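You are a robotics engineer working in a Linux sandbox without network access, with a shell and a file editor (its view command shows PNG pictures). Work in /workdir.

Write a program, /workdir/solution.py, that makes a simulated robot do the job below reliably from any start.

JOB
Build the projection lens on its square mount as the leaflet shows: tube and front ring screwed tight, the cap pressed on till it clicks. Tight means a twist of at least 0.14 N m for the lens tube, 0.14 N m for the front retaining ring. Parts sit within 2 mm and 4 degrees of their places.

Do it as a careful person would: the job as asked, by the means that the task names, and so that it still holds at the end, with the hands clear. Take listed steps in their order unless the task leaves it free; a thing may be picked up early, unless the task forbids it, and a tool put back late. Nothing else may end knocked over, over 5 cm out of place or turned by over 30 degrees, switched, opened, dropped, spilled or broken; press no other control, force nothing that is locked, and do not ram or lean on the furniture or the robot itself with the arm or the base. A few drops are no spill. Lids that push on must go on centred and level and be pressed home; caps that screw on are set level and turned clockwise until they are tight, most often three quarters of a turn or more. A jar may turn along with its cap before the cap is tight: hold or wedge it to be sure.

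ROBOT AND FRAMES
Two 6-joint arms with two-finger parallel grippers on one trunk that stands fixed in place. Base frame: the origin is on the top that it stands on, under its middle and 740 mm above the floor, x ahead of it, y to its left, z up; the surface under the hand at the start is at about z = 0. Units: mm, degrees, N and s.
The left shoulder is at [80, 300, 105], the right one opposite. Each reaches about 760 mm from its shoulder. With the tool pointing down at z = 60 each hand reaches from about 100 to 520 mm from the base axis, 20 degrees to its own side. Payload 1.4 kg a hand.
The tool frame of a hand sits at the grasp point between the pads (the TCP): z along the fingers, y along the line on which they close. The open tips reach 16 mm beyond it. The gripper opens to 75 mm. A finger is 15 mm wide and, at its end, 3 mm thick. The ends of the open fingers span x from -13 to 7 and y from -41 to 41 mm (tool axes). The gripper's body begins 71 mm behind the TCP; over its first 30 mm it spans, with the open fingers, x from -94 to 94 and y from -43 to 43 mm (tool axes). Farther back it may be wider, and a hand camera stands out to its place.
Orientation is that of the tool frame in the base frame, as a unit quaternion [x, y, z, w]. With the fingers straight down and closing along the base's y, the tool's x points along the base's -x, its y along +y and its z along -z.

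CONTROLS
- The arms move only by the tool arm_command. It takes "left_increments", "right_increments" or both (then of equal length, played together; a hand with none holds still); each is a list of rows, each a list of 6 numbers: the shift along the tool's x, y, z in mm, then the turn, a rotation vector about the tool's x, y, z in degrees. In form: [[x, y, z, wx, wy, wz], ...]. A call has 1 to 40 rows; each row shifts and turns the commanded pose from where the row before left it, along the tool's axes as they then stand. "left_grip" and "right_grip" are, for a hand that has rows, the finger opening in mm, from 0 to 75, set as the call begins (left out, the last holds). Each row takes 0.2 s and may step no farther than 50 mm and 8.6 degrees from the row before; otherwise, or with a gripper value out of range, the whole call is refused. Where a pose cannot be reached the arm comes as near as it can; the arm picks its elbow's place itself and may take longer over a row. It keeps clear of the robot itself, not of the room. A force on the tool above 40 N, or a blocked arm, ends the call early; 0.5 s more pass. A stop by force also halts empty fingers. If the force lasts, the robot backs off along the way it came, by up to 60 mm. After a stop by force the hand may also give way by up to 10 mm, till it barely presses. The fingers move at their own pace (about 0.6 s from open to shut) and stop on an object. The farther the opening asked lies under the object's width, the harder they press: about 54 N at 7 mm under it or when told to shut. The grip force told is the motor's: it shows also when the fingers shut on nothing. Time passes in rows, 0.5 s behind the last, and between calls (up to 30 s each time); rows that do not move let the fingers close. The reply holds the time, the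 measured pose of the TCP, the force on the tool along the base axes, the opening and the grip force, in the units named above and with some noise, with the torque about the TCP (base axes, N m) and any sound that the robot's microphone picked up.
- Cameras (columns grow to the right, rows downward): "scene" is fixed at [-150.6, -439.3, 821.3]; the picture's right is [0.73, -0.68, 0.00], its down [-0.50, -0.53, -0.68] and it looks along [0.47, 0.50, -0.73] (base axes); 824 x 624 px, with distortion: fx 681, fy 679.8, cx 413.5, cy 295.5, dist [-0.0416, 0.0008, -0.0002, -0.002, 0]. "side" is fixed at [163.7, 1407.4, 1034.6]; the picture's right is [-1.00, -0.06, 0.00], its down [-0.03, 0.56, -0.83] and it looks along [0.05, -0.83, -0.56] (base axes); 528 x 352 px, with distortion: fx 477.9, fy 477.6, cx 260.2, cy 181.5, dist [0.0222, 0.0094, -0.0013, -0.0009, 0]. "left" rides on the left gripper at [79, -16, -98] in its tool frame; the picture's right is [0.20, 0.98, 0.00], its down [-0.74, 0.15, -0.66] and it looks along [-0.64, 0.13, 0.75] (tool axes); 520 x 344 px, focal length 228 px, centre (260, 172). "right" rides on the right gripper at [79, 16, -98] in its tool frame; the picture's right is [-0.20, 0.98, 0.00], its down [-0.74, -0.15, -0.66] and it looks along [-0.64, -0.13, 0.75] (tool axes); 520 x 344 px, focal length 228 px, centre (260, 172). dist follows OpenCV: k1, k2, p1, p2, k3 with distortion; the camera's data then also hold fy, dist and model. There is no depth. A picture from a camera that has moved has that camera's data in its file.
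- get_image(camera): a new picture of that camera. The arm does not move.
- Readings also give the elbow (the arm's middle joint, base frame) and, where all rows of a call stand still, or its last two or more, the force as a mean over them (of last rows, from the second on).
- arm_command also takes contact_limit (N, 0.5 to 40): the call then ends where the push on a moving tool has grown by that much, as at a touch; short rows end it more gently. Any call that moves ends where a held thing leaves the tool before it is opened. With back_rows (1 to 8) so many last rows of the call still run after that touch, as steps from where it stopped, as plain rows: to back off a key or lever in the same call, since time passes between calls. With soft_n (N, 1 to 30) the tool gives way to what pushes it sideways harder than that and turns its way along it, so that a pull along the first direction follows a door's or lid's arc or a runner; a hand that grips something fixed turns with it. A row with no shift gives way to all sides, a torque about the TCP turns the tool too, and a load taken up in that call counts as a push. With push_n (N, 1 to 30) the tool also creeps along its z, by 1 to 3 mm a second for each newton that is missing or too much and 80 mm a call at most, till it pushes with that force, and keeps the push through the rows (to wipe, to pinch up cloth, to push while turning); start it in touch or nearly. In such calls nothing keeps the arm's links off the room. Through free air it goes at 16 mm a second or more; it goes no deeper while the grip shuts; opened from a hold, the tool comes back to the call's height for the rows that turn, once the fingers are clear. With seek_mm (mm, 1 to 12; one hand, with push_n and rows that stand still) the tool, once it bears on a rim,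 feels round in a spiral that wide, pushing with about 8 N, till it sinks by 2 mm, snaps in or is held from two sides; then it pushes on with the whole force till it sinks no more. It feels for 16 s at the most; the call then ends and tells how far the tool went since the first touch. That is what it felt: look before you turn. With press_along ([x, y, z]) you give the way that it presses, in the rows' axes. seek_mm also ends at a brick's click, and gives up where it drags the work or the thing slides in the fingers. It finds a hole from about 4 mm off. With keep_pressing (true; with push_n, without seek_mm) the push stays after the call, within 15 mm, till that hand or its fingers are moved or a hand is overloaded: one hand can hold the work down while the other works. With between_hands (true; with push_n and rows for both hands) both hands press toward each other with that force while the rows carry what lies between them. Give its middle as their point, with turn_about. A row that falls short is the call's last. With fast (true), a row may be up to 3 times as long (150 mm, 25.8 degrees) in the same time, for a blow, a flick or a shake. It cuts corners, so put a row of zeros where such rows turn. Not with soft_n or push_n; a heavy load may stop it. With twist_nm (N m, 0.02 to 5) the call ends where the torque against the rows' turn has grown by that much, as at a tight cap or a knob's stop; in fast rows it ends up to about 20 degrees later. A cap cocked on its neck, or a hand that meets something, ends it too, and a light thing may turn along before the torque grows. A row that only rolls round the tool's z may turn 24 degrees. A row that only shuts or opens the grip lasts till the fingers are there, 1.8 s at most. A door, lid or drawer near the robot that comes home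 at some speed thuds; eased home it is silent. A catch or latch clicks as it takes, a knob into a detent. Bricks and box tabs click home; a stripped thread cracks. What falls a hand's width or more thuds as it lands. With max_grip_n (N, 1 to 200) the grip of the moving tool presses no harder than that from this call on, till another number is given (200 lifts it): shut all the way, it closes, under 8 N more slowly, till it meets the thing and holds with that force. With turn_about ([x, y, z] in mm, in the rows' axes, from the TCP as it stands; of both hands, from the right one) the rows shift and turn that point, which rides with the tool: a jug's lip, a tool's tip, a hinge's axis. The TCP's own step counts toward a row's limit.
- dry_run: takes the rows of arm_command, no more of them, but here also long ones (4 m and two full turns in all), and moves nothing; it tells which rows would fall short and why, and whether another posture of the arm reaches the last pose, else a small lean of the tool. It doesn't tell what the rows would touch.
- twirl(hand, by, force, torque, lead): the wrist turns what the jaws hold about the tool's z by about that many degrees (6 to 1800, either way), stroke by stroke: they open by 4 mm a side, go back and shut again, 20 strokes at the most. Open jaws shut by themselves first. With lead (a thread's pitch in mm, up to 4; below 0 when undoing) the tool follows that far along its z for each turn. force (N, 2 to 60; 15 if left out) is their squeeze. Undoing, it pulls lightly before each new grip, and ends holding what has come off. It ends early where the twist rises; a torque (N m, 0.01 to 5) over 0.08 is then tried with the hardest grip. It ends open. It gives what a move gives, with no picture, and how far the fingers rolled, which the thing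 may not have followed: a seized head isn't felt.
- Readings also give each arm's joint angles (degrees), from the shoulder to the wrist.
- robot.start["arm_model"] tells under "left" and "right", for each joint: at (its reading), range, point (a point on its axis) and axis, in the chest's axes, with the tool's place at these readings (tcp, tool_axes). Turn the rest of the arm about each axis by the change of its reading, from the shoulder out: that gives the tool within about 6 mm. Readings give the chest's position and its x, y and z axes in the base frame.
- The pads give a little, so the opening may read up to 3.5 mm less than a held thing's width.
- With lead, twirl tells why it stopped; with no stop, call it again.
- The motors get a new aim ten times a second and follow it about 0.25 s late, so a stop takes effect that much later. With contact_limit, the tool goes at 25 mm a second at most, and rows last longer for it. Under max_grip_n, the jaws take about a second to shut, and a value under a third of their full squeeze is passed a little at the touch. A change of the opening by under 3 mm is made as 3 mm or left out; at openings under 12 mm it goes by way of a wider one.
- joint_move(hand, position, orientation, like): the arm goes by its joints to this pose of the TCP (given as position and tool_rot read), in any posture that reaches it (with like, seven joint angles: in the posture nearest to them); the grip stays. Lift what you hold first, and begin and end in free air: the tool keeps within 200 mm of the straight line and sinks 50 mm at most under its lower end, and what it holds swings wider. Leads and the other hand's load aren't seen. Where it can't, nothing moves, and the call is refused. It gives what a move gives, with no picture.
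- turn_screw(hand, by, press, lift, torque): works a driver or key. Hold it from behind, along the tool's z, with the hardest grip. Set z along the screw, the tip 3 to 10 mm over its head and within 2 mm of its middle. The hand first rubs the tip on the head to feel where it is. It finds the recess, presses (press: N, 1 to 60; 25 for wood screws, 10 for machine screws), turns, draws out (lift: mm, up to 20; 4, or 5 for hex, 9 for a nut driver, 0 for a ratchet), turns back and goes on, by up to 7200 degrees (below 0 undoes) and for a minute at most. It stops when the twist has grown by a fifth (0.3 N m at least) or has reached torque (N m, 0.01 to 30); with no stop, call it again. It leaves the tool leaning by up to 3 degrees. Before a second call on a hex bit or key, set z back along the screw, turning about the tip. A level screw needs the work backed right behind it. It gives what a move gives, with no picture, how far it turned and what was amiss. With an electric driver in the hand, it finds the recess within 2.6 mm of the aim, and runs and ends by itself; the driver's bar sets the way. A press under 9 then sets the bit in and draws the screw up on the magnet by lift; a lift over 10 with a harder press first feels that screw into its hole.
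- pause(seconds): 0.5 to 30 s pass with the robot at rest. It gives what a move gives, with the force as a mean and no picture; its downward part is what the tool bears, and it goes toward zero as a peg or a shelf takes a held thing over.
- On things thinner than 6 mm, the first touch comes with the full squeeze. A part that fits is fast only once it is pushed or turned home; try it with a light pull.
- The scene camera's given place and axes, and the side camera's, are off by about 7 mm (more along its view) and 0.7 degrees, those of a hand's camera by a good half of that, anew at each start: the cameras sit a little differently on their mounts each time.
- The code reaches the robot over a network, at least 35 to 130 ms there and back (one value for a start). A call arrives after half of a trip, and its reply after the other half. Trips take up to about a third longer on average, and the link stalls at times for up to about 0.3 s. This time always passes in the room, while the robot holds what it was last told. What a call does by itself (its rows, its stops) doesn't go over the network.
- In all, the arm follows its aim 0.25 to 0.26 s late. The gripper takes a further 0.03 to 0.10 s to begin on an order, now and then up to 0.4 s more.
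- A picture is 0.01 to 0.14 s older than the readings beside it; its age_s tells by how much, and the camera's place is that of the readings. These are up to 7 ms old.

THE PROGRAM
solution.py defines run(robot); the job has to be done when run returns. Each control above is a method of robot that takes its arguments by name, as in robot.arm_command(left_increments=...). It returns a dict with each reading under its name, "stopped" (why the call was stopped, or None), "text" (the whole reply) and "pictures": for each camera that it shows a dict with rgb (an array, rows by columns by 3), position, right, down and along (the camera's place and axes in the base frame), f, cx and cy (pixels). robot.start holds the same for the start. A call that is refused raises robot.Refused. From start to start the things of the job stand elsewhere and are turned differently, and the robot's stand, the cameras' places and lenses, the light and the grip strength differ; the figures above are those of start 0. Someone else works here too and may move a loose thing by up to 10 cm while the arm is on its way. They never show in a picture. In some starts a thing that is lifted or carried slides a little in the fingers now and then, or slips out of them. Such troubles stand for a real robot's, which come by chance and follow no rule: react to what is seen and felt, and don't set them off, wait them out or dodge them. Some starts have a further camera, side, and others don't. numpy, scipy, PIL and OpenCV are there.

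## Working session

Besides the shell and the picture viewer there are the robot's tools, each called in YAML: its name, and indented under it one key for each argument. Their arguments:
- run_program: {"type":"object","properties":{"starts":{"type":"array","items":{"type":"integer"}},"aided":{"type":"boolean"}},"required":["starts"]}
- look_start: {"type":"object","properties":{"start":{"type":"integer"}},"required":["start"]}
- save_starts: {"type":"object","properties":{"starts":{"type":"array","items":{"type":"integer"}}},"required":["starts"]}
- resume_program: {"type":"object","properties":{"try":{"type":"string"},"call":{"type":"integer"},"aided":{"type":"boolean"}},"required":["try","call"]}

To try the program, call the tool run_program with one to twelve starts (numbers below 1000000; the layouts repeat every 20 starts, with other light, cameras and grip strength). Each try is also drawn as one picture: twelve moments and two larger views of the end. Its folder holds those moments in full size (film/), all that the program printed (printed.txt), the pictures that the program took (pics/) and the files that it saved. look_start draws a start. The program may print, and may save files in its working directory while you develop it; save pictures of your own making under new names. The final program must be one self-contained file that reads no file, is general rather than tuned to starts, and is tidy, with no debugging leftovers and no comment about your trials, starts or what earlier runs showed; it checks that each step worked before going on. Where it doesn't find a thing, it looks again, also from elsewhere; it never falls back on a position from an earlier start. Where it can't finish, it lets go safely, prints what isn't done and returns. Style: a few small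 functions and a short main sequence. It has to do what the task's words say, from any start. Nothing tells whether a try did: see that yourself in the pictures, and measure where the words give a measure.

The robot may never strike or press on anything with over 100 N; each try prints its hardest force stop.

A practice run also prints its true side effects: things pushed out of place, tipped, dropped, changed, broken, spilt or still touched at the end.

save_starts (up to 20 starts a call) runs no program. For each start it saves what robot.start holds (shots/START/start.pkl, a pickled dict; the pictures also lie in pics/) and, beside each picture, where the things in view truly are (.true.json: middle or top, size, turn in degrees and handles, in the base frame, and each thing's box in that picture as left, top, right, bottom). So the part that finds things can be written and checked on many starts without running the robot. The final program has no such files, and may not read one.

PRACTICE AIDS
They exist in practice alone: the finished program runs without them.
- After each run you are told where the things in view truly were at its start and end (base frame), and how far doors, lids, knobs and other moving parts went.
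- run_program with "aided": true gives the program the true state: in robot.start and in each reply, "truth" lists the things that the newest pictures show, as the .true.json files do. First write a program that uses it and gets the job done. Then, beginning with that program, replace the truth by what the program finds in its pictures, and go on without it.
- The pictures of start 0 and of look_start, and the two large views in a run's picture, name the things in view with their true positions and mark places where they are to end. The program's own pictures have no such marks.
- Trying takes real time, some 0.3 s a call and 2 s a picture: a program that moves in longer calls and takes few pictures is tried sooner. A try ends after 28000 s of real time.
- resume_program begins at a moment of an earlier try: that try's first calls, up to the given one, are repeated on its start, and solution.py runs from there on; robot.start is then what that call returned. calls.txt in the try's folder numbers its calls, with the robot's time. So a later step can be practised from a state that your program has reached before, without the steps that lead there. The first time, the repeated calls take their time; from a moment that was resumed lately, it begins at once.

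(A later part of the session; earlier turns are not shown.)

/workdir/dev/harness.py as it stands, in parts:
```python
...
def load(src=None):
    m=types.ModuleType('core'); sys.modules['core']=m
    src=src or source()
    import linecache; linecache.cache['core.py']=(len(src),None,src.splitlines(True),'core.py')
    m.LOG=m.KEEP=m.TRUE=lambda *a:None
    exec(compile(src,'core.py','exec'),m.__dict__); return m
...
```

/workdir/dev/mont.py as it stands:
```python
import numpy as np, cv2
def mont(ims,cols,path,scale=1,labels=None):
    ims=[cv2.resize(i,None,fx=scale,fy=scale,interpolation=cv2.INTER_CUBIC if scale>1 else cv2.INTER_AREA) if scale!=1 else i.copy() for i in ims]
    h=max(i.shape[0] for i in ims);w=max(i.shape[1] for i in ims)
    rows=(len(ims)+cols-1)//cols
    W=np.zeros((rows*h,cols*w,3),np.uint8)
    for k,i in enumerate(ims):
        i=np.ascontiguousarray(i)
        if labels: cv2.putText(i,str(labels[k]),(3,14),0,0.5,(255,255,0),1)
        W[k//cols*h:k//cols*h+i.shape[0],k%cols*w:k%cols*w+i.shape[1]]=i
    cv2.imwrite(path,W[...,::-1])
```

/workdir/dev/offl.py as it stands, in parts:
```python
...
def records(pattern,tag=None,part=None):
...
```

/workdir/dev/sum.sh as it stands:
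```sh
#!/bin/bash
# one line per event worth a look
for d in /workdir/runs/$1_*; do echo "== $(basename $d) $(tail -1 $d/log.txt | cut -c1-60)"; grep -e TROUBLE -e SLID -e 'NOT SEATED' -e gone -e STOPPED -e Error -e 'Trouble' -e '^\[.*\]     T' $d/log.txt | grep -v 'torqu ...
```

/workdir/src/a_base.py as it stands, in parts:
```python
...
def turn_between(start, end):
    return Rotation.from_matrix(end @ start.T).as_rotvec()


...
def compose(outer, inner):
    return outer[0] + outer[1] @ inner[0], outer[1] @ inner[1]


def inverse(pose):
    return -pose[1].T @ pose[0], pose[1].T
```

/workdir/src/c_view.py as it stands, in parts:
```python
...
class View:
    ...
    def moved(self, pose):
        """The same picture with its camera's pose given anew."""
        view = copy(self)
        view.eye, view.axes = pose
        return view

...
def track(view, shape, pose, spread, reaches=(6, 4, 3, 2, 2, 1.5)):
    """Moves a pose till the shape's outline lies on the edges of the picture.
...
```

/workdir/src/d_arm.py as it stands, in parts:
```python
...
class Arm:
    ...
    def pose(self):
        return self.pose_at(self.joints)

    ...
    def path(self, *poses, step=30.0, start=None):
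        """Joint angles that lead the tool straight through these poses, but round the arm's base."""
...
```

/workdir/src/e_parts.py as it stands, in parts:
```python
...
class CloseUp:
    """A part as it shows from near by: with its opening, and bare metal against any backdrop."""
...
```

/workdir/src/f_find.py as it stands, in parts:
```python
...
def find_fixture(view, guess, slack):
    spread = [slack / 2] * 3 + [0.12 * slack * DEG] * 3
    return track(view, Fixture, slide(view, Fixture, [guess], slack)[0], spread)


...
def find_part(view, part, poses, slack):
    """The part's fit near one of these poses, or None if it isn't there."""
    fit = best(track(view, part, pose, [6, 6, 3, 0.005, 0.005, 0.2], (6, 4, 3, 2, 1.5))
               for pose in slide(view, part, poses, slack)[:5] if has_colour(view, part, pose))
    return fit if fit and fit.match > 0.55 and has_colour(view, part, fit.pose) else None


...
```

run_program:
  starts: [0,2,1,3,4,6,7,8]
  aided: true

```text
start 0: the program ran to its end; ended at 1195 s after 579 calls; force stops 0; side effects: none; picture: runs/025_start0/film.png
truly, at the start (base frame, mm): blue lens cell middle [406.0, 75.0, 8.0], turned -148.0 degrees; spacer ring middle [382.0, -163.0, 8.0], turned -123.0 degrees; gold lens cell middle [208.0, 210.0, 9.0], turned -142.0 degrees; aperture stop middle [314.0, -61.0, 7.0], turned 142.0 degrees; red lens cell middle [251.0, 42.0, 7.0], turned -166.0 degrees; ribbed grip ring middle [210.0, 370.0, 13.0], turned 163.0 degrees; lens tube middle [393.0, -332.0, 23.0], turned 89.0 degrees; front retaining ring middle [380.0, -57.0, 10.0], turned -85.0 degrees; orange dust cap middle [392.0, 311.0, 6.0], turned 161.0 degrees; square lens mount middle [330.0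, 40.0, 16.0], turned -90.0 degrees; dust blower middle [665.0, -310.0, 66.0], turned -90.0 degrees; sealed lens paper pack middle [660.0, 430.0, 23.0], turned -85.0 degrees; lens leaflet middle [627.0, 60.0, 133.0], turned -97.0 degrees
truly, at the end (base frame, mm): blue lens cell middle [330.0, 40.0, 27.0], turned 166.0 degrees; spacer ring middle [330.0, 40.0, 38.0], turned -48.0 degrees; gold lens cell middle [330.0, 40.0, 50.0], turned -160.0 degrees; aperture stop middle [330.0, 40.0, 61.0], turned 124.0 degrees; red lens cell middle [330.0, 40.0, 71.0], turned -53.0 degrees; ribbed grip ring middle [330.0, 40.0, 42.0], turned 42.0 degrees; lens tube middle [330.0, 40.0, 47.0], turned -62.0 degrees; front retaining ring middle [330.0, 40.0, 82.0], turned -97.0 degrees; orange dust cap middle [330.0, 40.0, 91.0], turned 120.0 degrees; square lens mount middle [330.0, 40.0, 16.0], turned -91.0 degrees; sealed lens paper pack middle [660.0, 430.0, 23.0], turned -85.0 degrees

start 2: the program ran to its end; ended at 1168 s after 624 calls; force stops 0; side effects: none; picture: runs/025_start2/film.png
truly, at the start (base frame, mm): blue lens cell middle [102.0, -111.0, 8.0], turned 7.0 degrees; spacer ring middle [220.0, -258.0, 8.0], turned -105.0 degrees; gold lens cell middle [198.0, 216.0, 9.0], turned 113.0 degrees; aperture stop middle [173.0, -90.0, 7.0], turned -122.0 degrees; red lens cell middle [302.0, -76.0, 7.0], turned -121.0 degrees; ribbed grip ring middle [162.0, 120.0, 13.0], turned -69.0 degrees; lens tube middle [221.0, -494.0, 23.0], turned 138.0 degrees; front retaining ring middle [173.0, -345.0, 10.0], turned -117.0 degrees; orange dust cap middle [297.0, 23.0, 6.0], turned -108.0 degrees; sealed lens paper pack middle [560.0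, 230.0, 23.0], turned -85.0 degrees; lens leaflet middle [496.0, -87.0, 133.0], turned -86.0 degrees; square lens mount middle [230.0, -160.0, 16.0], turned -90.0 degrees; dust blower middle [565.0, -510.0, 66.0], turned -90.0 degrees; rework bin middle [560.0, 620.0, 38.0], turned -90.0 degrees
truly, at the end (base frame, mm): blue lens cell middle [230.0, -160.0, 27.0], turned 26.0 degrees; spacer ring middle [229.0, -160.0, 38.0], turned -78.0 degrees; gold lens cell middle [230.0, -160.0, 50.0], turned 24.0 degrees; aperture stop middle [230.0, -160.0, 61.0], turned -176.0 degrees; red lens cell middle [230.0, -160.0, 71.0], turned -168.0 degrees; ribbed grip ring middle [230.0, -160.0, 42.0], turned -128.0 degrees; lens tube middle [230.0, -160.0, 47.0], turned -37.0 degrees; front retaining ring middle [230.0, -160.0, 82.0], turned -34.0 degrees; orange dust cap middle [230.0, -160.0, 91.0], turned -152.0 degrees; square lens mount middle [230.0, -160.0, 16.0], turned -91.0 degrees; lens leaflet middle [496.0, -87.0, 133.0], turned -86.0 degrees; sealed lens paper pack middle [560.0, 230.0, 23.0], turned -85.0 degrees; dust blower middle [565.0, -510.0, 66.0], turned -90.0 degrees; rework bin middle [560.0, 620.0, 38.0], turned -90.0 degrees

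start 1: the program ran to its end; ended at 3174 s after 1594 calls; force stops 0; side effects: none; picture: runs/025_start1/film.png
truly, at the start (base frame, mm): blue lens cell middle [230.0, 81.0, 8.0], turned 81.0 degrees; spacer ring middle [414.0, -169.0, 8.0], turned -96.0 degrees; gold lens cell middle [167.0, -119.0, 9.0], turned -109.0 degrees; aperture stop middle [360.0, -36.0, 7.0], turned -2.0 degrees; red lens cell middle [201.0, -10.0, 7.0], turned 163.0 degrees; ribbed grip ring middle [393.0, 352.0, 13.0], turned 40.0 degrees; lens tube middle [238.0, -203.0, 23.0], turned -105.0 degrees; front retaining ring middle [251.0, -101.0, 10.0], turned -61.0 degrees; orange dust cap middle [293.0, 165.0, 6.0], turned -110.0 degrees; dust blower middle [665.0, -310.0, 66.0], turned -90.0 degrees; square lens mount middle [330.0, 40.0, 16.0], turned -90.0 degrees; sealed lens paper pack middle [660.0, 430.0, 23.0], turned -85.0 degrees; lens leaflet middle [610.0, 59.0, 133.0], turned -88.0 degrees
truly, at the end (base frame, mm): blue lens cell middle [330.0, 41.0, 27.0], turned 90.0 degrees; spacer ring middle [329.0, 41.0, 38.0], turned -101.0 degrees; gold lens cell middle [329.0, 41.0, 50.0], turned -53.0 degrees; aperture stop middle [329.0, 41.0, 61.0], turned 41.0 degrees; red lens cell middle [321.0, 46.0, 75.0], turned -144.0 degrees; ribbed grip ring middle [393.0, 352.0, 13.0], turned 40.0 degrees; lens tube middle [186.0, 69.0, 32.0], turned -24.0 degrees; front retaining ring middle [251.0, -101.0, 10.0], turned -61.0 degrees; orange dust cap middle [293.0, 165.0, 6.0], turned -110.0 degrees; square lens mount middle [330.0, 40.0, 16.0], turned -90.0 degrees; lens leaflet middle [610.0, 59.0, 133.0], turned -88.0 degrees; dust blower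 middle [665.0, -310.0, 66.0], turned -90.0 degrees
EXC

start 3: the program ran to its end; ended at 1131 s after 683 calls; force stops 0; side effects: none; picture: runs/025_start3/film.png
truly, at the start (base frame, mm): blue lens cell middle [166.0, -73.0, 8.0], turned -117.0 degrees; spacer ring middle [322.0, -402.0, 8.0], turned 7.0 degrees; gold lens cell middle [398.0, -67.0, 9.0], turned -15.0 degrees; aperture stop middle [290.0, -310.0, 7.0], turned 173.0 degrees; red lens cell middle [401.0, 214.0, 7.0], turned 29.0 degrees; ribbed grip ring middle [261.0, 65.0, 13.0], turned -60.0 degrees; lens tube middle [314.0, -520.0, 23.0], turned 91.0 degrees; front retaining ring middle [143.0, -340.0, 10.0], turned -91.0 degrees; orange dust cap middle [328.0, -42.0, 6.0], turned -78.0 degrees; lens leaflet middle [572.0, -190.0, 133.0], turned -89.0 degrees; square lens mount middle [280.0, -160.0, 16.0], turned -90.0 degrees; sealed lens paper pack middle [610.0, 230.0, 23.0], turned -85.0 degrees; dust blower middle [615.0, -510.0, 66.0], turned -90.0 degrees; rework bin middle [610.0, 620.0, 38.0], turned -90.0 degrees
truly, at the end (base frame, mm): blue lens cell middle [280.0, -160.0, 27.0], turned -153.0 degrees; spacer ring middle [280.0, -160.0, 38.0], turned 50.0 degrees; gold lens cell middle [280.0, -160.0, 50.0], turned -101.0 degrees; aperture stop middle [280.0, -160.0, 61.0], turned -165.0 degrees; red lens cell middle [280.0, -160.0, 71.0], turned -77.0 degrees; ribbed grip ring middle [280.0, -160.0, 42.0], turned -81.0 degrees; lens tube middle [280.0, -160.0, 47.0], turned -70.0 degrees; front retaining ring middle [280.0, -160.0, 82.0], turned -9.0 degrees; orange dust cap middle [280.0, -160.0, 91.0], turned -104.0 degrees; square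 lens mount middle [280.0, -160.0, 16.0], turned -91.0 degrees; lens leaflet middle [572.0, -190.0, 133.0], turned -89.0 degrees; sealed lens paper pack middle [610.0, 230.0, 23.0], turned -85.0 degrees; dust blower middle [615.0, -510.0, 66.0], turned -90.0 degrees

start 4: the program ran to its end; ended at 1160 s after 615 calls; force stops 0; side effects: none; picture: runs/025_start4/film.png
truly, at the start (base frame, mm): blue lens cell middle [327.0, 154.0, 8.0], turned -29.0 degrees; spacer ring middle [399.0, -302.0, 8.0], turned -97.0 degrees; gold lens cell middle [222.0, -341.0, 9.0], turned 151.0 degrees; aperture stop middle [380.0, -191.0, 7.0], turned 135.0 degrees; red lens cell middle [122.0, -114.0, 7.0], turned 45.0 degrees; ribbed grip ring middle [369.0, 67.0, 13.0], turned -74.0 degrees; lens tube middle [380.0, -543.0, 23.0], turned -93.0 degrees; front retaining ring middle [180.0, -426.0, 10.0], turned -117.0 degrees; orange dust cap middle [220.0, -40.0, 6.0], turned -70.0 degrees; lens leaflet middle [561.0, -288.0, 133.0], turned -99.0 degrees; square lens mount middle [280.0, -210.0, 16.0], turned -90.0 degrees; sealed lens paper pack middle [610.0, 180.0, 23.0], turned -85.0 degrees; rework bin middle [610.0, 570.0, 38.0], turned -90.0 degrees
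truly, at the end (base frame, mm): blue lens cell middle [280.0, -210.0, 27.0], turned -142.0 degrees; spacer ring middle [280.0, -210.0, 38.0], turned 31.0 degrees; gold lens cell middle [280.0, -210.0, 50.0], turned -176.0 degrees; aperture stop middle [280.0, -210.0, 61.0], turned 44.0 degrees; red lens cell middle [280.0, -210.0, 71.0], turned 0.0 degrees; ribbed grip ring middle [280.0, -210.0, 42.0], turned -168.0 degrees; lens tube middle [280.0, -210.0, 47.0], turned 53.0 degrees; front retaining ring middle [280.0, -210.0, 82.0], turned -59.0 degrees; orange dust cap middle [280.0, -210.0, 91.0], turned -104.0 degrees; square lens mount middle [280.0, -210.0, 16.0], turned -91.0 degrees; lens leaflet middle [561.0, -288.0, 133.0], turned -99.0 degrees

start 6: the program ran to its end; ended at 1023 s after 561 calls; force stops 0; side effects: none; picture: runs/025_start6/film.png
truly, at the start (base frame, mm): blue lens cell middle [269.0, 24.0, 8.0], turned 136.0 degrees; spacer ring middle [446.0, -382.0, 8.0], turned -172.0 degrees; gold lens cell middle [256.0, -44.0, 9.0], turned 84.0 degrees; aperture stop middle [413.0, -112.0, 7.0], turned 80.0 degrees; red lens cell middle [334.0, -57.0, 7.0], turned -31.0 degrees; ribbed grip ring middle [438.0, 127.0, 13.0], turned -94.0 degrees; lens tube middle [316.0, -459.0, 23.0], turned -95.0 degrees; front retaining ring middle [442.0, -241.0, 10.0], turned -79.0 degrees; orange dust cap middle [465.0, 2.0, 6.0], turned -74.0 degrees; square lens mount middle [330.0, -160.0, 16.0], turned -90.0 degrees; lens leaflet middle [624.0, -113.0, 133.0], turned -88.0 degrees; sealed lens paper pack middle [660.0, 230.0, 23.0], turned -85.0 degrees; dust blower middle [665.0, -510.0, 66.0], turned -90.0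 degrees; rework bin middle [660.0, 620.0, 38.0], turned -90.0 degrees
truly, at the end (base frame, mm): blue lens cell middle [330.0, -160.0, 27.0], turned 102.0 degrees; spacer ring middle [330.0, -160.0, 38.0], turned -33.0 degrees; gold lens cell middle [330.0, -160.0, 50.0], turned 55.0 degrees; aperture stop middle [330.0, -160.0, 61.0], turned 102.0 degrees; red lens cell middle [330.0, -160.0, 71.0], turned -56.0 degrees; ribbed grip ring middle [330.0, -161.0, 42.0], turned -80.0 degrees; lens tube middle [330.0, -160.0, 47.0], turned -167.0 degrees; front retaining ring middle [330.0, -160.0, 82.0], turned 43.0 degrees; orange dust cap middle [330.0, -160.0, 91.0], turned -98.0 degrees; square lens mount middle [330.0, -160.0, 16.0], turned -91.0 degrees; lens leaflet middle [624.0, -113.0, 133.0], turned -88.0 degrees

start 7: the program ran to its end; ended at 1080 s after 544 calls; force stops 0; side effects: none; picture: runs/025_start7/film.png
truly, at the start (base frame, mm): blue lens cell middle [288.0, -26.0, 8.0], turned -117.0 degrees; spacer ring middle [418.0, -307.0, 8.0], turned 108.0 degrees; gold lens cell middle [308.0, -202.0, 9.0], turned 12.0 degrees; aperture stop middle [202.0, -382.0, 7.0], turned -97.0 degrees; red lens cell middle [289.0, 214.0, 7.0], turned -133.0 degrees; ribbed grip ring middle [414.0, 131.0, 13.0], turned 100.0 degrees; lens tube middle [466.0, -436.0, 23.0], turned -129.0 degrees; front retaining ring middle [431.0, -232.0, 10.0], turned -100.0 degrees; orange dust cap middle [408.0, -28.0, 6.0], turned 21.0 degrees; square lens mount middle [330.0, -110.0, 16.0], turned -90.0 degrees; sealed lens paper pack middle [660.0, 280.0, 23.0], turned -85.0 degrees; lens leaflet middle [610.0, -86.0, 133.0],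 turned -96.0 degrees; dust blower middle [665.0, -460.0, 66.0], turned -90.0 degrees
truly, at the end (base frame, mm): spacer ring middle [330.0, -110.0, 38.0], turned -113.0 degrees; gold lens cell middle [330.0, -109.0, 50.0], turned -7.0 degrees; aperture stop middle [330.0, -109.0, 61.0], turned -30.0 degrees; red lens cell middle [330.0, -109.0, 71.0], turned 146.0 degrees; ribbed grip ring middle [330.0, -110.0, 42.0], turned 75.0 degrees; lens tube middle [330.0, -110.0, 47.0], turned -16.0 degrees; front retaining ring middle [330.0, -110.0, 82.0], turned -178.0 degrees; orange dust cap middle [330.0, -110.0, 91.0], turned 4.0 degrees; square lens mount middle [330.0, -110.0, 16.0], turned -91.0 degrees; dust blower middle [665.0, -460.0, 66.0], turned -90.0 degrees; lens leaflet middle [610.0, -86.0, 133.0], turned -96.0 degrees; sealed lens paper pack middle [660.0, 280.0, 23.0], turned -85.0 degrees

start 8: the program ran to its end; ended at 2930 s after 1450 calls; force stops 0; side effects: none; picture: runs/025_start8/film.png
truly, at the start (base frame, mm): blue lens cell middle [266.0, -51.0, 8.0], turned 168.0 degrees; spacer ring middle [394.0, -34.0, 8.0], turned -64.0 degrees; gold lens cell middle [149.0, 10.0, 9.0], turned 34.0 degrees; aperture stop middle [209.0, 10.0, 7.0], turned -94.0 degrees; red lens cell middle [451.0, -122.0, 7.0], turned 16.0 degrees; ribbed grip ring middle [378.0, 354.0, 13.0], turned -59.0 degrees; lens tube middle [221.0, -169.0, 23.0], turned 149.0 degrees; front retaining ring middle [306.0, -138.0, 10.0], turned -92.0 degrees; orange dust cap middle [279.0, 192.0, 6.0], turned 139.0 degrees; dust blower middle [665.0, -310.0, 66.0], turned -90.0 degrees; square lens mount middle [330.0, 40.0, 16.0],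 turned -90.0 degrees; sealed lens paper pack middle [660.0, 430.0, 23.0], turned -85.0 degrees; lens leaflet middle [623.0, 48.0, 133.0], turned -96.0 degrees
truly, at the end (base frame, mm): blue lens cell middle [329.0, 41.0, 27.0], turned -177.0 degrees; spacer ring middle [330.0, 41.0, 38.0], turned -35.0 degrees; gold lens cell middle [330.0, 41.0, 51.0], turned 30.0 degrees; aperture stop middle [331.0, 40.0, 64.0], turned -77.0 degrees; red lens cell middle [451.0, -122.0, 7.0], turned 16.0 degrees; ribbed grip ring middle [378.0, 354.0, 13.0], turned -59.0 degrees; lens tube middle [221.0, -169.0, 23.0], turned 149.0 degrees; front retaining ring middle [306.0, -138.0, 10.0], turned -92.0 degrees; orange dust cap middle [279.0, 192.0, 6.0], turned 139.0 degrees; square lens mount middle [330.0, 40.0, 16.0], turned -90.0 degrees; lens leaflet middle [623.0, 48.0, 133.0], turned -96.0 degrees; dust blower middle [665.0, -310.0, 66.0], turned -90.0 degrees
EXC
```

```bash
cd /workdir; dev/sum.sh 025 | head -80
```

```text
== 025_start0 [579 p92 1195s] END
[253 p54 452s] STOPPED stopped in row 4 (right hand): the held thing left the tool; the commanded pose is now the measured one
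[253 p54 452s] TROUBLE stopped in row 4 (right hand): the held thing left the tool; the commanded pose is now the measured one
[254 p55 452s]     T[  36.  -370.    -8.5] 94 172.0
[259 p56 462s]   NOT SEATED lens tube 0.34 False
== 025_start1 [1594 p657 3174s] END
[295 p60 540s]   SLID 0.44
[308 p61 552s] TROUBLE a pose is out of reach
[309 p62 552s]     T[ 33.  -61.   92.5] 24 -57.0
[325 p63 579s]   NOT SEATED lens tube 0.23 False
[325 p63 579s]   NOT SEATED red lens cell 0.16 False
[325 p63 579s]   NOT SEATED aperture stop 0.55 False
[325 p63 579s]   NOT SEATED gold lens cell 0.48 False
[325 p63 579s]   NOT SEATED spacer ring 0.59 False
[325 p63 579s]   NOT SEATED blue lens cell 0.42 False
[460 p127 853s] TROUBLE the blue lens cell was not found within reach
[461 p128 853s]     T[ 0.   1.  19.5] 0 90.0
[466 p129 863s]   NOT SEATED blue lens cell 0.31 False
[601 p193 1142s] TROUBLE the blue lens cell was not found within reach
[602 p194 1142s]     T[ 0.   1.  19.5] 0 90.0
[607 p195 1153s]   NOT SEATED blue lens cell 0.3 False
[742 p259 1431s] TROUBLE the blue lens cell was not found within reach
[743 p260 1431s]     T[ 0.   1.  19.5] 0 90.0
[748 p261 1441s]   NOT SEATED blue lens cell 0.31 False
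[883 p325 1716s] TROUBLE the blue lens cell was not found within reach
[884 p326 1716s]     T[ 0.   1.  19.5] 0 90.0
[889 p327 1727s]   NOT SEATED blue lens cell 0.35 False
[1024 p391 2006s] TROUBLE the blue lens cell was not found within reach
[1025 p392 2006s]     T[ 0.   1.  19.5] 0 90.0
[1030 p393 2016s]   NOT SEATED blue lens cell 0.31 False
[1165 p457 2294s] TROUBLE the blue lens cell was not found within reach
[1166 p458 2294s]     T[ 0.   1.  19.5] 0 90.0
[1171 p459 2304s]   NOT SEATED blue lens cell 0.3 False
[1306 p523 2584s] TROUBLE the blue lens cell was not found within reach
[1307 p524 2584s]     T[ 0.   1.  19.5] 0 90.0
[1312 p525 2595s]   NOT SEATED blue lens cell 0.3 False
[1447 p589 2872s] TROUBLE the blue lens cell was not found within reach
[1448 p590 2872s]     T[ 0.   1.  19.5] 0 90.0
[1453 p591 2883s]   NOT SEATED blue lens cell 0.32 False
[1588 p655 3164s] TROUBLE the blue lens cell was not found within reach
[1589 p656 3164s]     T[ 0.   1.  19.5] 0 90.0
[1594 p657 3174s]   NOT SEATED blue lens cell 0.28 False
    raise Trouble(f"the {bench.loose[0].name} could not be put on")
core.Trouble: the blue lens cell could not be put on
== 025_start2 [624 p97 1168s] END
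[111 p35 176s]   NOT SEATED spacer ring 0.87 True
[179 p41 284s] STOPPED stopped in row 1 (right hand): the held thing left the tool; the commanded pose is now the measured one
[179 p41 284s] TROUBLE stopped in row 1 (right hand): the held thing left the tool; the commanded pose is now the measured one
[180 p42 284s]     T[-34.  183.    0.5] 0 49.0
[185 p43 293s]   NOT SEATED gold lens cell 0.28 False
[200 p45 324s] STOPPED stopped in row 5 (right hand): the held thing left the tool; the commanded pose is now the measured one
[200 p45 324s] TROUBLE stopped in row 5 (right hand): the held thing left the tool; the commanded pose is now the measured one
[201 p46 324s]     T[-33.  179.    0.5] 0 51.0
[206 p47 333s]   NOT SEATED gold lens cell 0.34 False
[321 p65 509s] TROUBLE the fingers did not close on the lens tube
[322 p66 509s]     T[  -9.  -334.    -8.5] 94 137.0
[327 p67 516s]   NOT SEATED lens tube 0.37 False
[380 p76 623s]   SLID 0.33
== 025_start3 [683 p86 1131s] END
[120 p39 200s]   NOT SEATED spacer ring 0.85 True
== 025_start4 [615 p85 1160s] END
[251 p48 400s]   gone T[ 153.  -311.    -8.5] 94 168.0
[320 p55 486s]   gone T[  36.  -288.    -8.5] 94 125.0
== 025_start6 [561 p75 1023s] END
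== 025_start7 [544 p74 1080s] END
== 025_start8 [1450 p641 2930s] END
[181 p47 322s]   NOT SEATED aperture stop 0.84 False
[181 p47 322s]   NOT SEATED gold lens cell 0.46 True
[181 p47 322s]   NOT SEATED spacer ring 0.44 False
[181 p47 322s]   NOT SEATED blue lens cell 0.36 False
[316 p111 602s] TROUBLE the blue lens cell was not found within reach
[317 p112 602s]     T[-1.   1.  19.5] 0 -177.0
[322 p113 612s]   NOT SEATED blue lens cell 0.4 False
[457 p177 888s] TROUBLE the blue lens cell was not found within reach
[458 p178 888s]     T[-1.   1.  19.5] 0 -177.0
[463 p179 898s]   NOT SEATED blue lens cell 0.35 False
[598 p243 1179s] TROUBLE the blue lens cell was not found within reach
[599 p244 1179s]     T[-1.   1.  19.5] 0 -177.0
[604 p245 1189s]   NOT SEATED blue lens cell 0.39 False
[739 p309 1469s] TROUBLE the blue lens cell was not found within reach
```

```bash
cd /workdir && L(){ grep -v -e '   step' -e desc -e travel runs/025_start$1/log.txt | awk -F'[[ ]' -v a=$2 -v b=$3 '$2>=a && $2<=b' | cut -c1-200; }; echo S1; L 1 250 325; echo S8; L 8 135 181; echo S2; L 2 90 135
```

```text
S1
[251 p55 458s]   grip 41.8 [-0.53  0.16 -2.83]
[259 p55 474s] TEXT ['the right forearm leant on something, up to 5 N']
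[260 p55 475s] TEXT ['the right forearm leant on something, up to 5 N']
[262 p55 478s]   put 7.39 [132.63  43.78  -0.19]
[264 p55 483s] plan lens tube left [132.63  43.78  -0.19] False roll 15.0 lean 0.0 None
[267 p56 492s]   look 0.93 [10.99  2.31 -2.29] [-0.09 -0.2   2.08] T[-180.    25.     0.5] 0 -18.0
[274 p56 504s]   grip 41.3 [ 0.02  1.33 -2.13]
[278 p57 514s]   held 41.3 0.52 [-1.53  0.04 37.87] [ 0.93  0.45 -1.83] [ 0.16 -0.43  0.  ] T[  0.    2.  104.5] 1 -53.0
[281 p58 525s]   held 41.3 0.48 [-0.6   0.49 36.03] [ 0.39  0.07 -0.37] [ 0.1  -0.18  0.  ] T[-2.   0.  89.5] 0 -53.0
[281 p58 525s]   plate 0.73 [0.97 0.79 1.54] seen [-1.66 -1.19 87.21] yaw -45.0
[291 p58 534s]   height 53.62 [ 0.61  1.43 54.55]
[292 p59 534s]   down T[ 0.   5.  76.5] 5 -55.0
[295 p60 540s]   SLID 0.44
[295 p60 540s]   held 41.0 0.58 [-0.22  0.55 35.66] [-2.13 -0.36 -5.27] [ -0.19 -12.59   0.02] T[-1.   1.  88.5] 5 -55.0
[295 p60 540s]   plate 0.74 [1.43 0.56 0.48] seen [-0.56 -2.94 92.8 ] yaw -45.0
[298 p60 544s] TEXT ['left hand out of reach, approached as far as the arm can: row 1 (row 1: joint 4 at its end (1 is at the shoulder); short by 24.0 mm and 6.0 degrees)']
[299 p60 544s] TEXT ['left hand out of reach, approached as far as the arm can: row 1 (row 1: joint 4 at its end (1 is at the shoulder); short by 15.0 mm and 4.0 degrees)']
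[300 p60 545s] TEXT ['left hand out of reach, approached as far as the arm can: row 1 (row 1: joint 4 at its end (1 is at the shoulder); short by 14.0 mm and 4.0 degrees)']
[301 p60 546s] TEXT ['left hand out of reach, approached as far as the arm can: row 1 (row 1: joint 4 at its end (1 is at the shoulder); short by 13.0 mm and 4.0 degrees)']
[302 p60 547s] TEXT ['left hand out of reach, approached as far as the arm can: row 1 (row 1: joint 4 at its end (1 is at the shoulder); short by 8.0 mm and 4.0 degrees)']
[307 p60 552s]   height 53.58 [ 32.06 -59.11  76.83]
[308 p61 552s]   down T[ 33.  -61.   92.5] 24 -57.0
[308 p61 552s] TROUBLE a pose is out of reach
[309 p62 552s]     T[ 33.  -61.   92.5] 24 -57.0
[320 p62 570s]   put 6.81 [180.  45.   0.]
[325 p63 579s]   NOT SEATED lens tube 0.23 False
[325 p63 579s]   after red lens cell 0.76 [-7.39  5.2   0.37] 0.16 14.45 True T[-9.  6. 68.] 0 -144.0
[325 p63 579s]   NOT SEATED red lens cell 0.16 False
[325 p63 579s]   after aperture stop 0.4 [-0.76  1.49 -0.05] 0.55 15.81 False T[-1.   1.  54.5] 0 41.0
[325 p63 579s]   NOT SEATED aperture stop 0.55 False
[325 p63 579s]   after gold lens cell 0.48 [-1.8   1.   -0.14] 0.48 11.69 False T[-1.   1.  41.5] 0 -53.0
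[325 p63 579s]   NOT SEATED gold lens cell 0.48 False
[325 p63 579s]   after spacer ring 0.48 [-1.07  1.27 -0.07] 0.59 20.28 False T[-1.  1. 30.] 0 -101.0
[325 p63 579s]   NOT SEATED spacer ring 0.59 False
[325 p63 579s]   after blue lens cell 0.4 [-1.3   1.54 -0.  ] 0.42 15.19 False T[ 0.   1.  19.5] 0 90.0
[325 p63 579s]   NOT SEATED blue lens cell 0.42 False
S8
[137 p40 260s]   held 33.0 0.58 [-0.96  0.45 23.05] [-0.11  0.03  0.1 ] [ 0.01 -0.09  0.  ] T[-2.   1.  53.5] 1 33.0
[137 p40 260s]   plate 0.76 [-0.56  0.04  0.01] seen [-0.97  0.81 53.08] yaw 0.0
[145 p40 267s]   height 2.44 [ 1.74 -0.26  4.39]
[146 p41 267s]   down T[ 1.  -1.  47.5] 1 33.0
[150 p42 271s]   after gold lens cell 0.97 [ 0.38  0.55 -0.69] 0.95 2.75 True T[ 0.   1.  42.5] 0 30.0
[151 p42 271s] plan aperture stop left [220.84   7.48  -0.81] False roll 0.0 lean 0.0 None
[154 p43 279s]   look 1.0 [-1.26  2.58  2.27] [0.02 0.   0.05] T[-121.   -30.     0.5] 0 -94.0
[160 p43 291s]   grip 33.2 [-0.58  0.09 -1.63]
[165 p44 304s]   held 33.2 0.6 [-0.36  0.01 19.87] [0.07 0.26 0.12] [ 0.02  0.06 -0.  ] T[ 0.   1.  75.5] 0 -76.0
[167 p45 310s]   held 33.2 0.58 [-0.29  0.28 19.99] [ 1.85 -0.11 -1.95] [ 0.01 -1.8   0.  ] T[ 1.   0.  68.5] 0 -76.0
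[167 p45 310s]   plate 0.8 [-0.12  0.16  0.28] seen [-0.52  0.91 71.24] yaw 0.0
[176 p45 318s]   height 3.82 [-1.07  1.22  4.87]
[177 p46 318s]   down T[ 1.   0.  57.5] 9 -77.0
[181 p47 322s]   after aperture stop 0.68 [ 3.03 -1.54  0.43] 0.84 10.85 False T[ 1.   0.  57.5] 9 -77.0
[181 p47 322s]   NOT SEATED aperture stop 0.84 False
[181 p47 322s]   after gold lens cell 0.39 [ 0.01  0.69 -0.11] 0.46 9.65 True T[ 0.   1.  42.5] 0 30.0
[181 p47 322s]   NOT SEATED gold lens cell 0.46 True
[181 p47 322s]   after spacer ring 0.37 [-0.22  0.62 -0.08] 0.44 11.61 False T[ 0.  1. 30.] 0 -35.0
[181 p47 322s]   NOT SEATED spacer ring 0.44 False
[181 p47 322s]   after blue lens cell 0.29 [-1.45  1.39  0.04] 0.36 14.7 False T[-1.   1.  19.5] 0 -177.0
[181 p47 322s]   NOT SEATED blue lens cell 0.36 False
S2
[92 p31 152s]   grip 33.3 [-0.33  0.08 -0.81]
[96 p32 160s]   held 33.3 0.64 [-0.54  0.02 23.69] [-0.49  0.07 -0.05] [-0.   -0.08  0.  ] T[ 3.  1. 52.] 1 -77.0
[98 p33 166s]   held 33.3 0.7 [-1.04  0.08 23.64] [-0.58 -0.14  1.23] [ 0.02  0.62 -0.  ] T[ 1.  1. 40.] 0 -77.0
[98 p33 166s]   plate 0.81 [ 0.28 -0.19  0.49] seen [ 0.57  0.41 42.02] yaw 0.0
[106 p33 172s]   height 1.25 [-0.55 -0.45  1.72]
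[107 p34 172s]   down T[ 0.  0. 30.] 0 -77.0
[111 p35 176s]   after spacer ring 0.34 [-0.7   2.28 -0.24] 0.87 1.42 False T[ 0.  0. 30.] 0 -77.0
[111 p35 176s]   NOT SEATED spacer ring 0.87 True
[112 p35 176s] plan spacer ring right [ 214.02 -165.3    32.27] False roll 0.0 lean 0.0 None
[120 p35 192s]   grip 33.4 [-0.92 -0.25 -2.34]
[124 p36 199s]   held 33.4 0.73 [-1.02  0.02 22.15] [-0.77 -0.08 -0.35] [-0.    0.47 -0.  ] T[ 3.  2. 55.] 1 -76.0
[126 p37 205s]   held 33.4 0.73 [-1.79 -0.06 21.8 ] [-0.35 -0.    0.65] [ 0.01  0.26 -0.  ] T[ 1.  1. 41.] 0 -76.0
[126 p37 205s]   plate 0.79 [0.43 0.2  0.43] seen [ 0.31  0.22 42.82] yaw 0.0
[134 p37 211s]   height 1.95 [-1.87 -0.45  2.31]
[135 p38 211s]   down T[ 0.  0. 31.] 5 -76.0
```

```bash
cd /workdir && cat > dev/seats.py <<'E'
import sys,glob,re,numpy as np
np.set_printoptions(suppress=True,precision=1,linewidth=200)
def vec(s): return np.array(s.replace('[','').replace(']','').split(),float)
rows={}
for f in sorted(glob.glob(f'/workdir/runs/{sys.argv[1]}_*/log.txt')):
    name=None;last=None;desc=[]
    for l in open(f):
        l=l.split(']',1)[1] if l.startswith('[') else l
        if l.startswith(' plan'): name=l.split()[1]
        elif l.startswith('   held'): m=re.search(r'T(\[.*?\]) (\d+)',l); T=vec(m[1]) if m else None; match=float(l.split()[2])
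        elif l.startswith('   plate'): seen=vec(re.search(r'seen (\[.*?\])',l)[1]); desc=[]
        elif l.startswith('   desc'): desc.append(vec(re.search(r'(\[.*?\])',l)[1]))
        elif l.startswith('   height'): h=float(l.split()[1]); 
        elif l.startswith('   down') and T is not None:
            m=re.search(r'T(\[.*?\]) (\d+)',l); D=vec(m[1])
            ref=62 if name=='lens' else 5
            near=min(desc,key=lambda d:abs(d[2]-ref))
            rows.setdefault(name,[]).append(f"{f.split('/')[-2][9:]:>3} m{match:.2f} err{seen-T} arm{near[:2]} h{h:5.1f} down{D} {m[2]}")
for k,v in rows.items():
    if len(sys.argv)<3 or k in sys.argv[2:]: print(k); print('\n'.join(v))
E
python3 dev/seats.py 025
```

```text
blue
  0 m0.77 err[ 1.6 -1.1 -1. ] arm[ 0.5 -0.8] h  1.0 down[ 0.   1.  21.5] 1
  1 m0.74 err[ 0.5  0.1 -0.6] arm[-0.1 -0.2] h -0.5 down[ 0.   0.  20.5] 1
  2 m0.85 err[ 0.7 -0.  -0.3] arm[0.6 0.4] h  0.0 down[ 0.   0.  19.5] 2
  3 m0.83 err[ 0.3 -0.4 -0.7] arm[0.9 0.6] h -0.4 down[-1.   0.  19.5] 1
  4 m0.68 err[ 0.7 -0.2 -0.8] arm[1.4 0.6] h -0.1 down[ 0.   0.  19.5] 1
  6 m0.88 err[0.4 0.1 0.6] arm[-0.1  0.6] h  1.3 down[ 0.   0.  20.5] 4
  7 m0.86 err[0.3 0.1 0.2] arm[0.1 0.3] h  1.0 down[ 0.   0.  19.5] 2
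  8 m0.87 err[ 0.7 -0.6 -0. ] arm[-0.3 -0.1] h -1.1 down[ 0.   1.  19.5] 0
spacer
  0 m0.81 err[-0.8  0.6  1.1] arm[0.5 0. ] h  0.7 down[ 1.  1. 30.] 0
  1 m0.76 err[-0.3  0.3  1. ] arm[ 1.2 -1.9] h  2.2 down[ 1. -1. 33.] 8
  2 m0.70 err[-0.4 -0.6  2. ] arm[0.6 0.7] h  1.2 down[ 0.  0. 30.] 0
  2 m0.73 err[-0.7 -0.8  1.8] arm[0.2 0.3] h  1.9 down[ 0.  0. 31.] 5
  3 m0.63 err[-0.9 -0.2  2.5] arm[1.7 0.9] h  3.8 down[ 1.  1. 33.] 11
  3 m0.77 err[-0.1 -0.2  1.7] arm[ 0.6 -0. ] h  2.9 down[ 0.  0. 31.] 6
  4 m0.62 err[-0.1 -0.6  1.2] arm[0.4 0.1] h  0.7 down[ 0.  0. 30.] 0
  6 m0.73 err[-0.  -0.3  1.5] arm[-0.1 -0. ] h  0.9 down[ 1.  1. 30.] 0
  7 m0.75 err[-0.9 -0.1  2.2] arm[0.4 0.8] h  1.6 down[ 0.  0. 30.] 0
  8 m0.61 err[-1.6  1.2  2.1] arm[ 0.5 -0.7] h  4.6 down[ 1. -2. 34.] 3
gold
  0 m0.68 err[ 1.  -0.4 -0.7] arm[ 0.1 -0.5] h -1.2 down[ 0.   1.  42.5] 1
  1 m0.64 err[ 1.3 -0.1 -1.9] arm[ 0.1 -1. ] h -2.5 down[ 0.   0.  42.5] 1
  2 m0.59 err[ 0.9  0.  -0.5] arm[0.6 0.3] h -0.5 down[-2.  -1.  42.5] 0
  3 m0.62 err[ 1.   0.6 -0.2] arm[0.4 0.7] h -0.8 down[-1.  -1.  42.5] 1
  4 m0.59 err[ 1.  -0.2 -1. ] arm[0.1 0.2] h -1.6 down[-1.   0.  41.5] 0
  6 m0.64 err[0.1 0.2 0.6] arm[0.8 0.3] h  0.1 down[ 0.   1.  42.5] 2
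  7 m0.61 err[ 0.2 -0.1  0.6] arm[0.5 0.3] h -0.1 down[-1.   0.  41.5] 0
  8 m0.58 err[ 1.  -0.2 -0.4] arm[-1.   0.2] h  2.4 down[ 1.  -1.  47.5] 1
aperture
  0 m0.70 err[ 0.3 -1.   0. ] arm[0.9 0.6] h -1.5 down[ 0.   1.  55.5] 1
  1 m0.56 err[-0.1  0.3 -0.6] arm[-0.5 -0.7] h -0.8 down[ 0.   1.  55.5] 0
  2 m0.60 err[-0.6 -0.9  1.6] arm[-0.1  0.1] h  1.2 down[-1.  -1.  55.5] 1
  3 m0.69 err[ 0.1 -0.3  0.6] arm[1.1 0.9] h  2.3 down[ 0.   0.  57.5] 8
  4 m0.60 err[-0.3 -0.6  0.9] arm[-0.4  0.1] h  0.9 down[ 0.   0.  55.5] 0
  6 m0.70 err[-0.5  0.2  0.9] arm[0.  0.6] h  2.6 down[ 1.   1.  56.5] 1
  7 m0.66 err[-0.4 -0.8  2.3] arm[ 0.2 -0.1] h  1.6 down[-1.   0.  55.5] 1
  8 m0.58 err[-1.5  0.9  2.7] arm[-0.6  0.4] h  3.8 down[ 1.   0.  57.5] 9
red
  0 m0.57 err[ 1.2 -0.9 -1.6] arm[ 0.4 -0.8] h  0.2 down[-1.  2. 66.] 2
  1 m0.52 err[ 0.4 -0.2 -1.6] arm[-0.2  0.4] h -0.2 down[-2.  1. 67.] 1
  2 m0.63 err[ 0.8 -0.2 -1. ] arm[0.2 0.7] h -0.1 down[-2. -1. 65.] 1
  3 m0.56 err[ 1.   0.  -0.3] arm[0.3 0.5] h  2.8 down[-1. -1. 68.] 2
  4 m0.51 err[ 1.4 -0.2 -0.9] arm[-0.3 -0.3] h  0.5 down[-1. -1. 66.] 1
  6 m0.63 err[0.5 0.2 0.2] arm[-0.3 -0.3] h  1.3 down[ 0.  1. 65.] 2
  7 m0.62 err[ 1.2  0.5 -0.3] arm[-0.   0.5] h -0.3 down[-2.  0. 64.] 1
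lens
  0 m0.57 err[-0.6  0.   0.6] arm[ 0.4 -0.5] h  0.7 down[ 1.   1.  20.5] 1
  1 m0.48 err[ 0.3 -1.2 -2.3] arm[-0.3 -0.1] h 53.6 down[ 0.   5.  76.5] 5
  1 m0.58 err[ 0.4 -3.9  4.3] arm[ 24.1 -35.9] h 53.6 down[ 33.  -61.   92.5] 24
  2 m0.55 err[ 0.8 -0.2  1. ] arm[-0.2  0.1] h  1.4 down[-1.  -1.  21.5] 4
  3 m0.51 err[0.4 0.5 1.1] arm[-0.3 -0.6] h  0.9 down[ 0.  -1.  19.5] 0
  4 m0.48 err[ 2.   0.2 -0.7] arm[-0.1  0.4] h  0.1 down[ 0.   0.  19.5] 0
  6 m0.51 err[ 0.6 -0.5  1.8] arm[ 0.2 -0.2] h  1.3 down[ 0.   0.  20.5] 1
  7 m0.51 err[0.8 0.3 2.2] arm[-0.2  0.4] h  2.0 down[ 0.   0.  19.5] 0
ribbed
  0 m0.53 err[ 1.2 -1.4 -1. ] arm[ 0.9 -0.3] h -1.6 down[-1.  0. 66.] 1
  2 m0.50 err[ 1.2 -0.8 -0. ] arm[0.6 0.2] h -2.0 down[ 0. -1. 64.] 1
  3 m0.52 err[ 0.7 -0.9 -0.2] arm[ 0.8 -0. ] h -1.2 down[ 0.  0. 66.] 2
  4 m0.59 err[ 1.8 -0.6 -0.8] arm[1.4 0.2] h -1.4 down[-1.  0. 66.] 1
  6 m0.65 err[-0.2  0.3  2.1] arm[ 0.2 -0.7] h -1.0 down[ 0.  0. 65.] 1
  7 m0.65 err[ 0.  -0.   1.6] arm[-0.3  0.4] h -1.7 down[ 0.  0. 64.] 1
front
  0 m0.48 err[-1.1  0.8  0. ] arm[-0.1  0.4] h  0.0 down[ 0.  0. 76.] 0
  2 m0.69 err[-0.6 -0.9  1.3] arm[ 0.4 -0. ] h  0.8 down[ 0.  0. 76.] 0
  3 m0.61 err[-1.3 -0.3  1.6] arm[-0.1  0.4] h  1.5 down[ 0.  0. 76.] 0
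  4 m0.68 err[-0.1 -0.1  0.5] arm[ 0.1 -0.4] h  0.6 down[ 0.  0. 76.] 0
  6 m0.61 err[-1.  -0.3  2.1] arm[-0.7 -0.4] h  1.3 down[ 0.  0. 76.] 0
  7 m0.66 err[-1.  -0.6  1.9] arm[-0.2  0.5] h  1.4 down[ 0.  0. 76.] 0
orange
  0 m0.88 err[-0.4  0.2  1. ] arm[ 0.3 -0.6] h  0.2 down[ 0.  0. 86.] 0
  2 m0.87 err[-1.2 -1.3  2.1] arm[-0.1  0.4] h  1.3 down[-1.  0. 86.] 0
  3 m0.74 err[-0.6 -0.3  1.7] arm[ 0.2 -0.1] h  1.1 down[ 0.  0. 86.] 0
  4 m0.81 err[-0.3  0.4  0.9] arm[ 0.  -0.3] h  0.7 down[ 0.  0. 86.] 1
  6 m0.91 err[ 0.4 -1.2  2.4] arm[-0.3 -0.3] h  2.3 down[ 0.  0. 86.] 1
  7 m0.83 err[ 0.6 -1.6  3.5] arm[0.7 0.3] h  2.4 down[ 0.  0. 86.] 2
```

```bash
cd /workdir && cat > /tmp/h.py <<'E'
import sys; sys.path.insert(0,'/workdir/dev')
from offl import *
np.set_printoptions(precision=1)
# in-hand truth against pick kinematics and against vision
out=[]
for run in sorted(glob.glob('/workdir/runs/025_*')):
    lastpick=None;first=None;prev=None
    for d in records(run.split('/')[-1]):
        P=d['P']
        if d['tag']=='pick':
            f=find_part(d['view'],P,[d['extra']],15); lastpick=(P,f.pose[0][2] if f else None); first=None
        if d['tag']=='after': lastpick=None
        if d['tag']=='held' and lastpick and lastpick[0] is P and lastpick[1] is not None and d['tilt']<3:
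            if first is None: first=d['extra']; k=0
            k+=1
            if k>2: continue
            fx=find_fixture(d['view'],d['mount'],9).pose
            tool=compose(inverse(fx),d['pose'])
            true=compose(inverse(tool),(d['foot'],np.eye(3)))
            out.append(dict(run=d['run'],P=P.name,true=true,first=first,lookz=lastpick[1],view=d['view'].moved(d['camera']),k=k,width=d['width']))
pickle.dump(out,open('/tmp/held.pkl','wb'))
E
python3 /tmp/h.py; cat > /tmp/h2.py <<'E'
import sys; sys.path.insert(0,'/workdir/dev')
from offl import *
np.set_printoptions(precision=2)
O=pickle.load(open('/tmp/held.pkl','rb'))
for P in PARTS:
    R=[o for o in O if o['P']==P.name]
    a=np.array([o['first'][0]-o['true'][0] for o in R]); lz=np.array([o['lookz'] for o in R])
    v=np.array([track(o['view'],CloseUp(P),o['first'],[3,1,6,.005,.005,.001]).pose[0]-o['true'][0] for o in R])
    w=np.array([track(o['view'],CloseUp(P),(o['true'][0],o['first'][1]),[3,1,.01,.005,.005,.001]).pose[0]-o['true'][0] for o in R])
    t=np.array([turn_between(o['true'][1],o['first'][1])/DEG for o in R])
    print(f"{P.name[:6]} n{len(R)} pick{a.mean(0)}±{a.std(0)} z0 {(a[:,2]+lz).mean():.1f}±{(a[:,2]+lz).std():.1f} | vis{v.mean(0)}±{v.std(0)} | z known{w.mean(0)[:2]}±{w.std(0)[:2]} tilt {t.std(0)[:2]}")
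E
python3 /tmp/h2.py
```

```text
blue l n15 pick[-0.39 -0.03  0.61]±[0.67 0.36 0.93] z0 1.5±1.5 | vis[-0.87 -0.07  0.71]±[0.62 0.31 0.61] | z known[-0.35 -0.05]±[0.51 0.24] tilt [2.41 0.61]
spacer n16 pick[ 1.39 -0.03 -3.05]±[0.86 0.28 0.84] z0 -0.3±1.4 | vis[ 0.5  -0.03 -1.29]±[1.1  0.34 2.4 ] | z known[-0.36 -0.16]±[0.35 0.36] tilt [2.05 0.45]
gold l n16 pick[-0.4   0.19 -0.07]±[0.6  0.32 1.06] z0 0.9±1.7 | vis[-1.14  0.07  0.7 ]±[0.37 0.45 0.64] | z known[-0.64  0.06]±[0.49 0.4 ] tilt [0.28 0.56]
apertu n16 pick[ 0.36 -0.09 -0.82]±[0.43 0.41 1.02] z0 0.3±1.2 | vis[ 0.53 -0.18 -1.16]±[1.37 0.34 1.26] | z known[-0.5  -0.26]±[0.74 0.39] tilt [1.69 0.42]
red le n14 pick[-0.67  0.01  0.51]±[0.74 0.36 1.34] z0 1.8±1.4 | vis[-1.35 -0.23  1.12]±[0.62 0.38 0.84] | z known[-0.43 -0.2 ]±[0.84 0.31] tilt [0.38 0.29]
lens t n13 pick[-1.03 -0.2   1.09]±[1.03 0.31 2.  ] z0 -0.2±1.9 | vis[-0.81 -0.36 -0.23]±[0.82 0.48 1.27] | z known[-1.04 -0.33]±[1.27 0.42] tilt [1.39 0.78]
ribbed n10 pick[ 2.13  0.13 -0.02]±[1.38 0.81 1.06] z0 2.3±2.5 | vis[-0.67 -0.15 -0.27]±[0.68 0.8  1.05] | z known[-0.83  0.01]±[0.5  0.74] tilt [0.84 0.46]
front  n12 pick[ 0.07  0.06 -0.85]±[0.51 0.31 0.54] z0 -0.2±1.0 | vis[ 0.72 -0.   -1.14]±[0.51 0.3  1.19] | z known[ 0.21 -0.22]±[0.37 0.26] tilt [0.56 0.63]
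orange n12 pick[ 1.17  0.12 -1.98]±[1.24 0.51 0.79] z0 1.9±2.2 | vis[ 1.01  0.07 -1.79]±[0.78 0.37 1.03] | z known[ 0.07 -0.01]±[0.76 0.34] tilt [4.   0.48]
```

```bash
cd /workdir && L(){ grep -v -e '   step' -e travel runs/025_start$1/log.txt | awk -F'[[ ]' -v a=$2 -v b=$3 '$2>=a && $2<=b' | cut -c1-170; }; L 1 281 291 | grep desc; echo S2; L 2 300 392 | grep -v desc; cat > /tmp/m.py <<'E'
import sys; sys.path.insert(0,'/workdir/dev')
from offl import *
ims=[];lab=[]
for r,ns in (('025_start1',(281,292,295)),('025_start2',(322,380,383))):
    for d in records(r,None,TUBE):
        if any(abs(d['n']-n)<=0 for n in ns): ims.append(d['pic']['rgb']); lab.append(f"{r[4:]} {d['n']} {d['tag']}")
mont(ims,3,'/tmp/m.png',1,lab)
E
python3 /tmp/m.py
```

```text
[282 p58 526s]   desc 64.72 [-0.49 -0.39 66.79] [-0.14 -0.01  0.18] [-4.6  5.  -2.2]
[283 p58 527s]   desc 61.72 [-0.5  -0.77 64.87] [-0.22  0.08  0.1 ] [-2.2  2.2 -1.4]
[284 p58 528s]   desc 58.72 [-0.3  -0.07 61.61] [-0.06  0.08  0.09] [ 3.6 -4.7  1.5]
[285 p58 529s]   desc 55.72 [ 0.07 -0.07 58.01] [-0.06  0.08  0.18] [ 0.6 -1.8  1.6]
[286 p58 530s]   desc 52.72 [ 0.88  0.11 56.17] [ 0.18 -0.17  0.  ] [ 3.1 -2.4  4.4]
[287 p58 530s]   desc 49.72 [ 0.8   0.21 55.29] [ 0.24 -0.42 -0.08] [ 3.3 -4.7  4.2]
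[288 p58 531s]   desc 46.72 [ 0.8   1.32 54.25] [-0.01 -0.82  0.01] [ 3.4 -3.6  4. ]
[289 p58 532s]   desc 43.72 [ 0.69  1.33 53.85] [-0.   -0.65 -0.16] [ 0.2 -1.   4.2]
[290 p58 533s]   desc 40.72 [ 1.17  1.23 53.62] [-0.08 -0.56 -0.07] [ 0.4 -2.3  5.2]
S2
[301 p64 487s]   after red lens cell 0.77 [-1.02 -1.33 -0.08] 0.79 2.26 True T[-2. -1. 64.] 0 -168.0
[311 p64 490s] plan lens tube right [ 222.18 -521.43   25.27] True roll 11.98 lean 0.0 [ 231.74 -533.01   35.46]
[314 p65 498s]   look 0.93 [9.62 4.57 0.34] [0.06 0.06 0.21] T[  -9.  -334.    -8.5] 94 138.0
[321 p65 509s]   grip 46.4 [-1.48  1.   -3.04]
[321 p65 509s] TROUBLE the fingers did not close on the lens tube
[322 p66 509s]     T[  -9.  -334.    -8.5] 94 137.0
[327 p67 516s]   after lens tube 0.2 [3.1  0.04 0.06] 0.37 11.58 False T[  -8.  -333.    -8.5] 94 92.0
[327 p67 516s]   NOT SEATED lens tube 0.37 False
[327 p67 516s]   after red lens cell 0.84 [-1.25 -1.42 -0.08] 0.85 1.37 True T[-2. -1. 64.] 0 -168.0
[341 p73 537s] plan lens tube right [ 224.49 -521.53   24.83] True roll 12.27 lean 47.0 [ 223.3  -535.62   36.21]
[345 p74 553s]   look 0.8 [11.26  3.79 -0.16] [0.02 0.02 0.14] T[  -8.  -333.    -8.5] 94 92.0
[352 p74 565s]   grip 41.2 [ 0.04  0.07 -2.13]
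[365 p74 589s]   put 4.64 [ 228.23 -531.32   -0.17]
[366 p74 589s] plan lens tube right [ 228.23 -531.32   -0.17] False roll -0.0 lean 0.0 None
[369 p75 600s]   look 0.94 [-3.03  0.76  0.03] [-0.25  0.12  1.73] T[   8.  -369.     0.5] 0 -130.0
[376 p75 612s]   grip 41.0 [-0.43 -0.41 -1.14]
[380 p76 623s]   SLID 0.33
[380 p76 623s]   held 41.0 0.56 [ 0.    0.03 38.85] [-1.19 -0.43  8.99] [ 0.14 -2.37  0.  ] T[ 2.   0.  87.5] 3 -37.0
[382 p77 629s]   held 41.0 0.55 [-1.18 -0.4  47.84] [-0.43 -0.21  0.35] [ 0.08  0.01 -0.  ] T[ 0.   1.  86.5] 1 -37.0
[382 p77 629s]   plate 0.76 [-0.57 -1.1   0.08] seen [ 0.8   0.78 87.45] yaw 0.0
```

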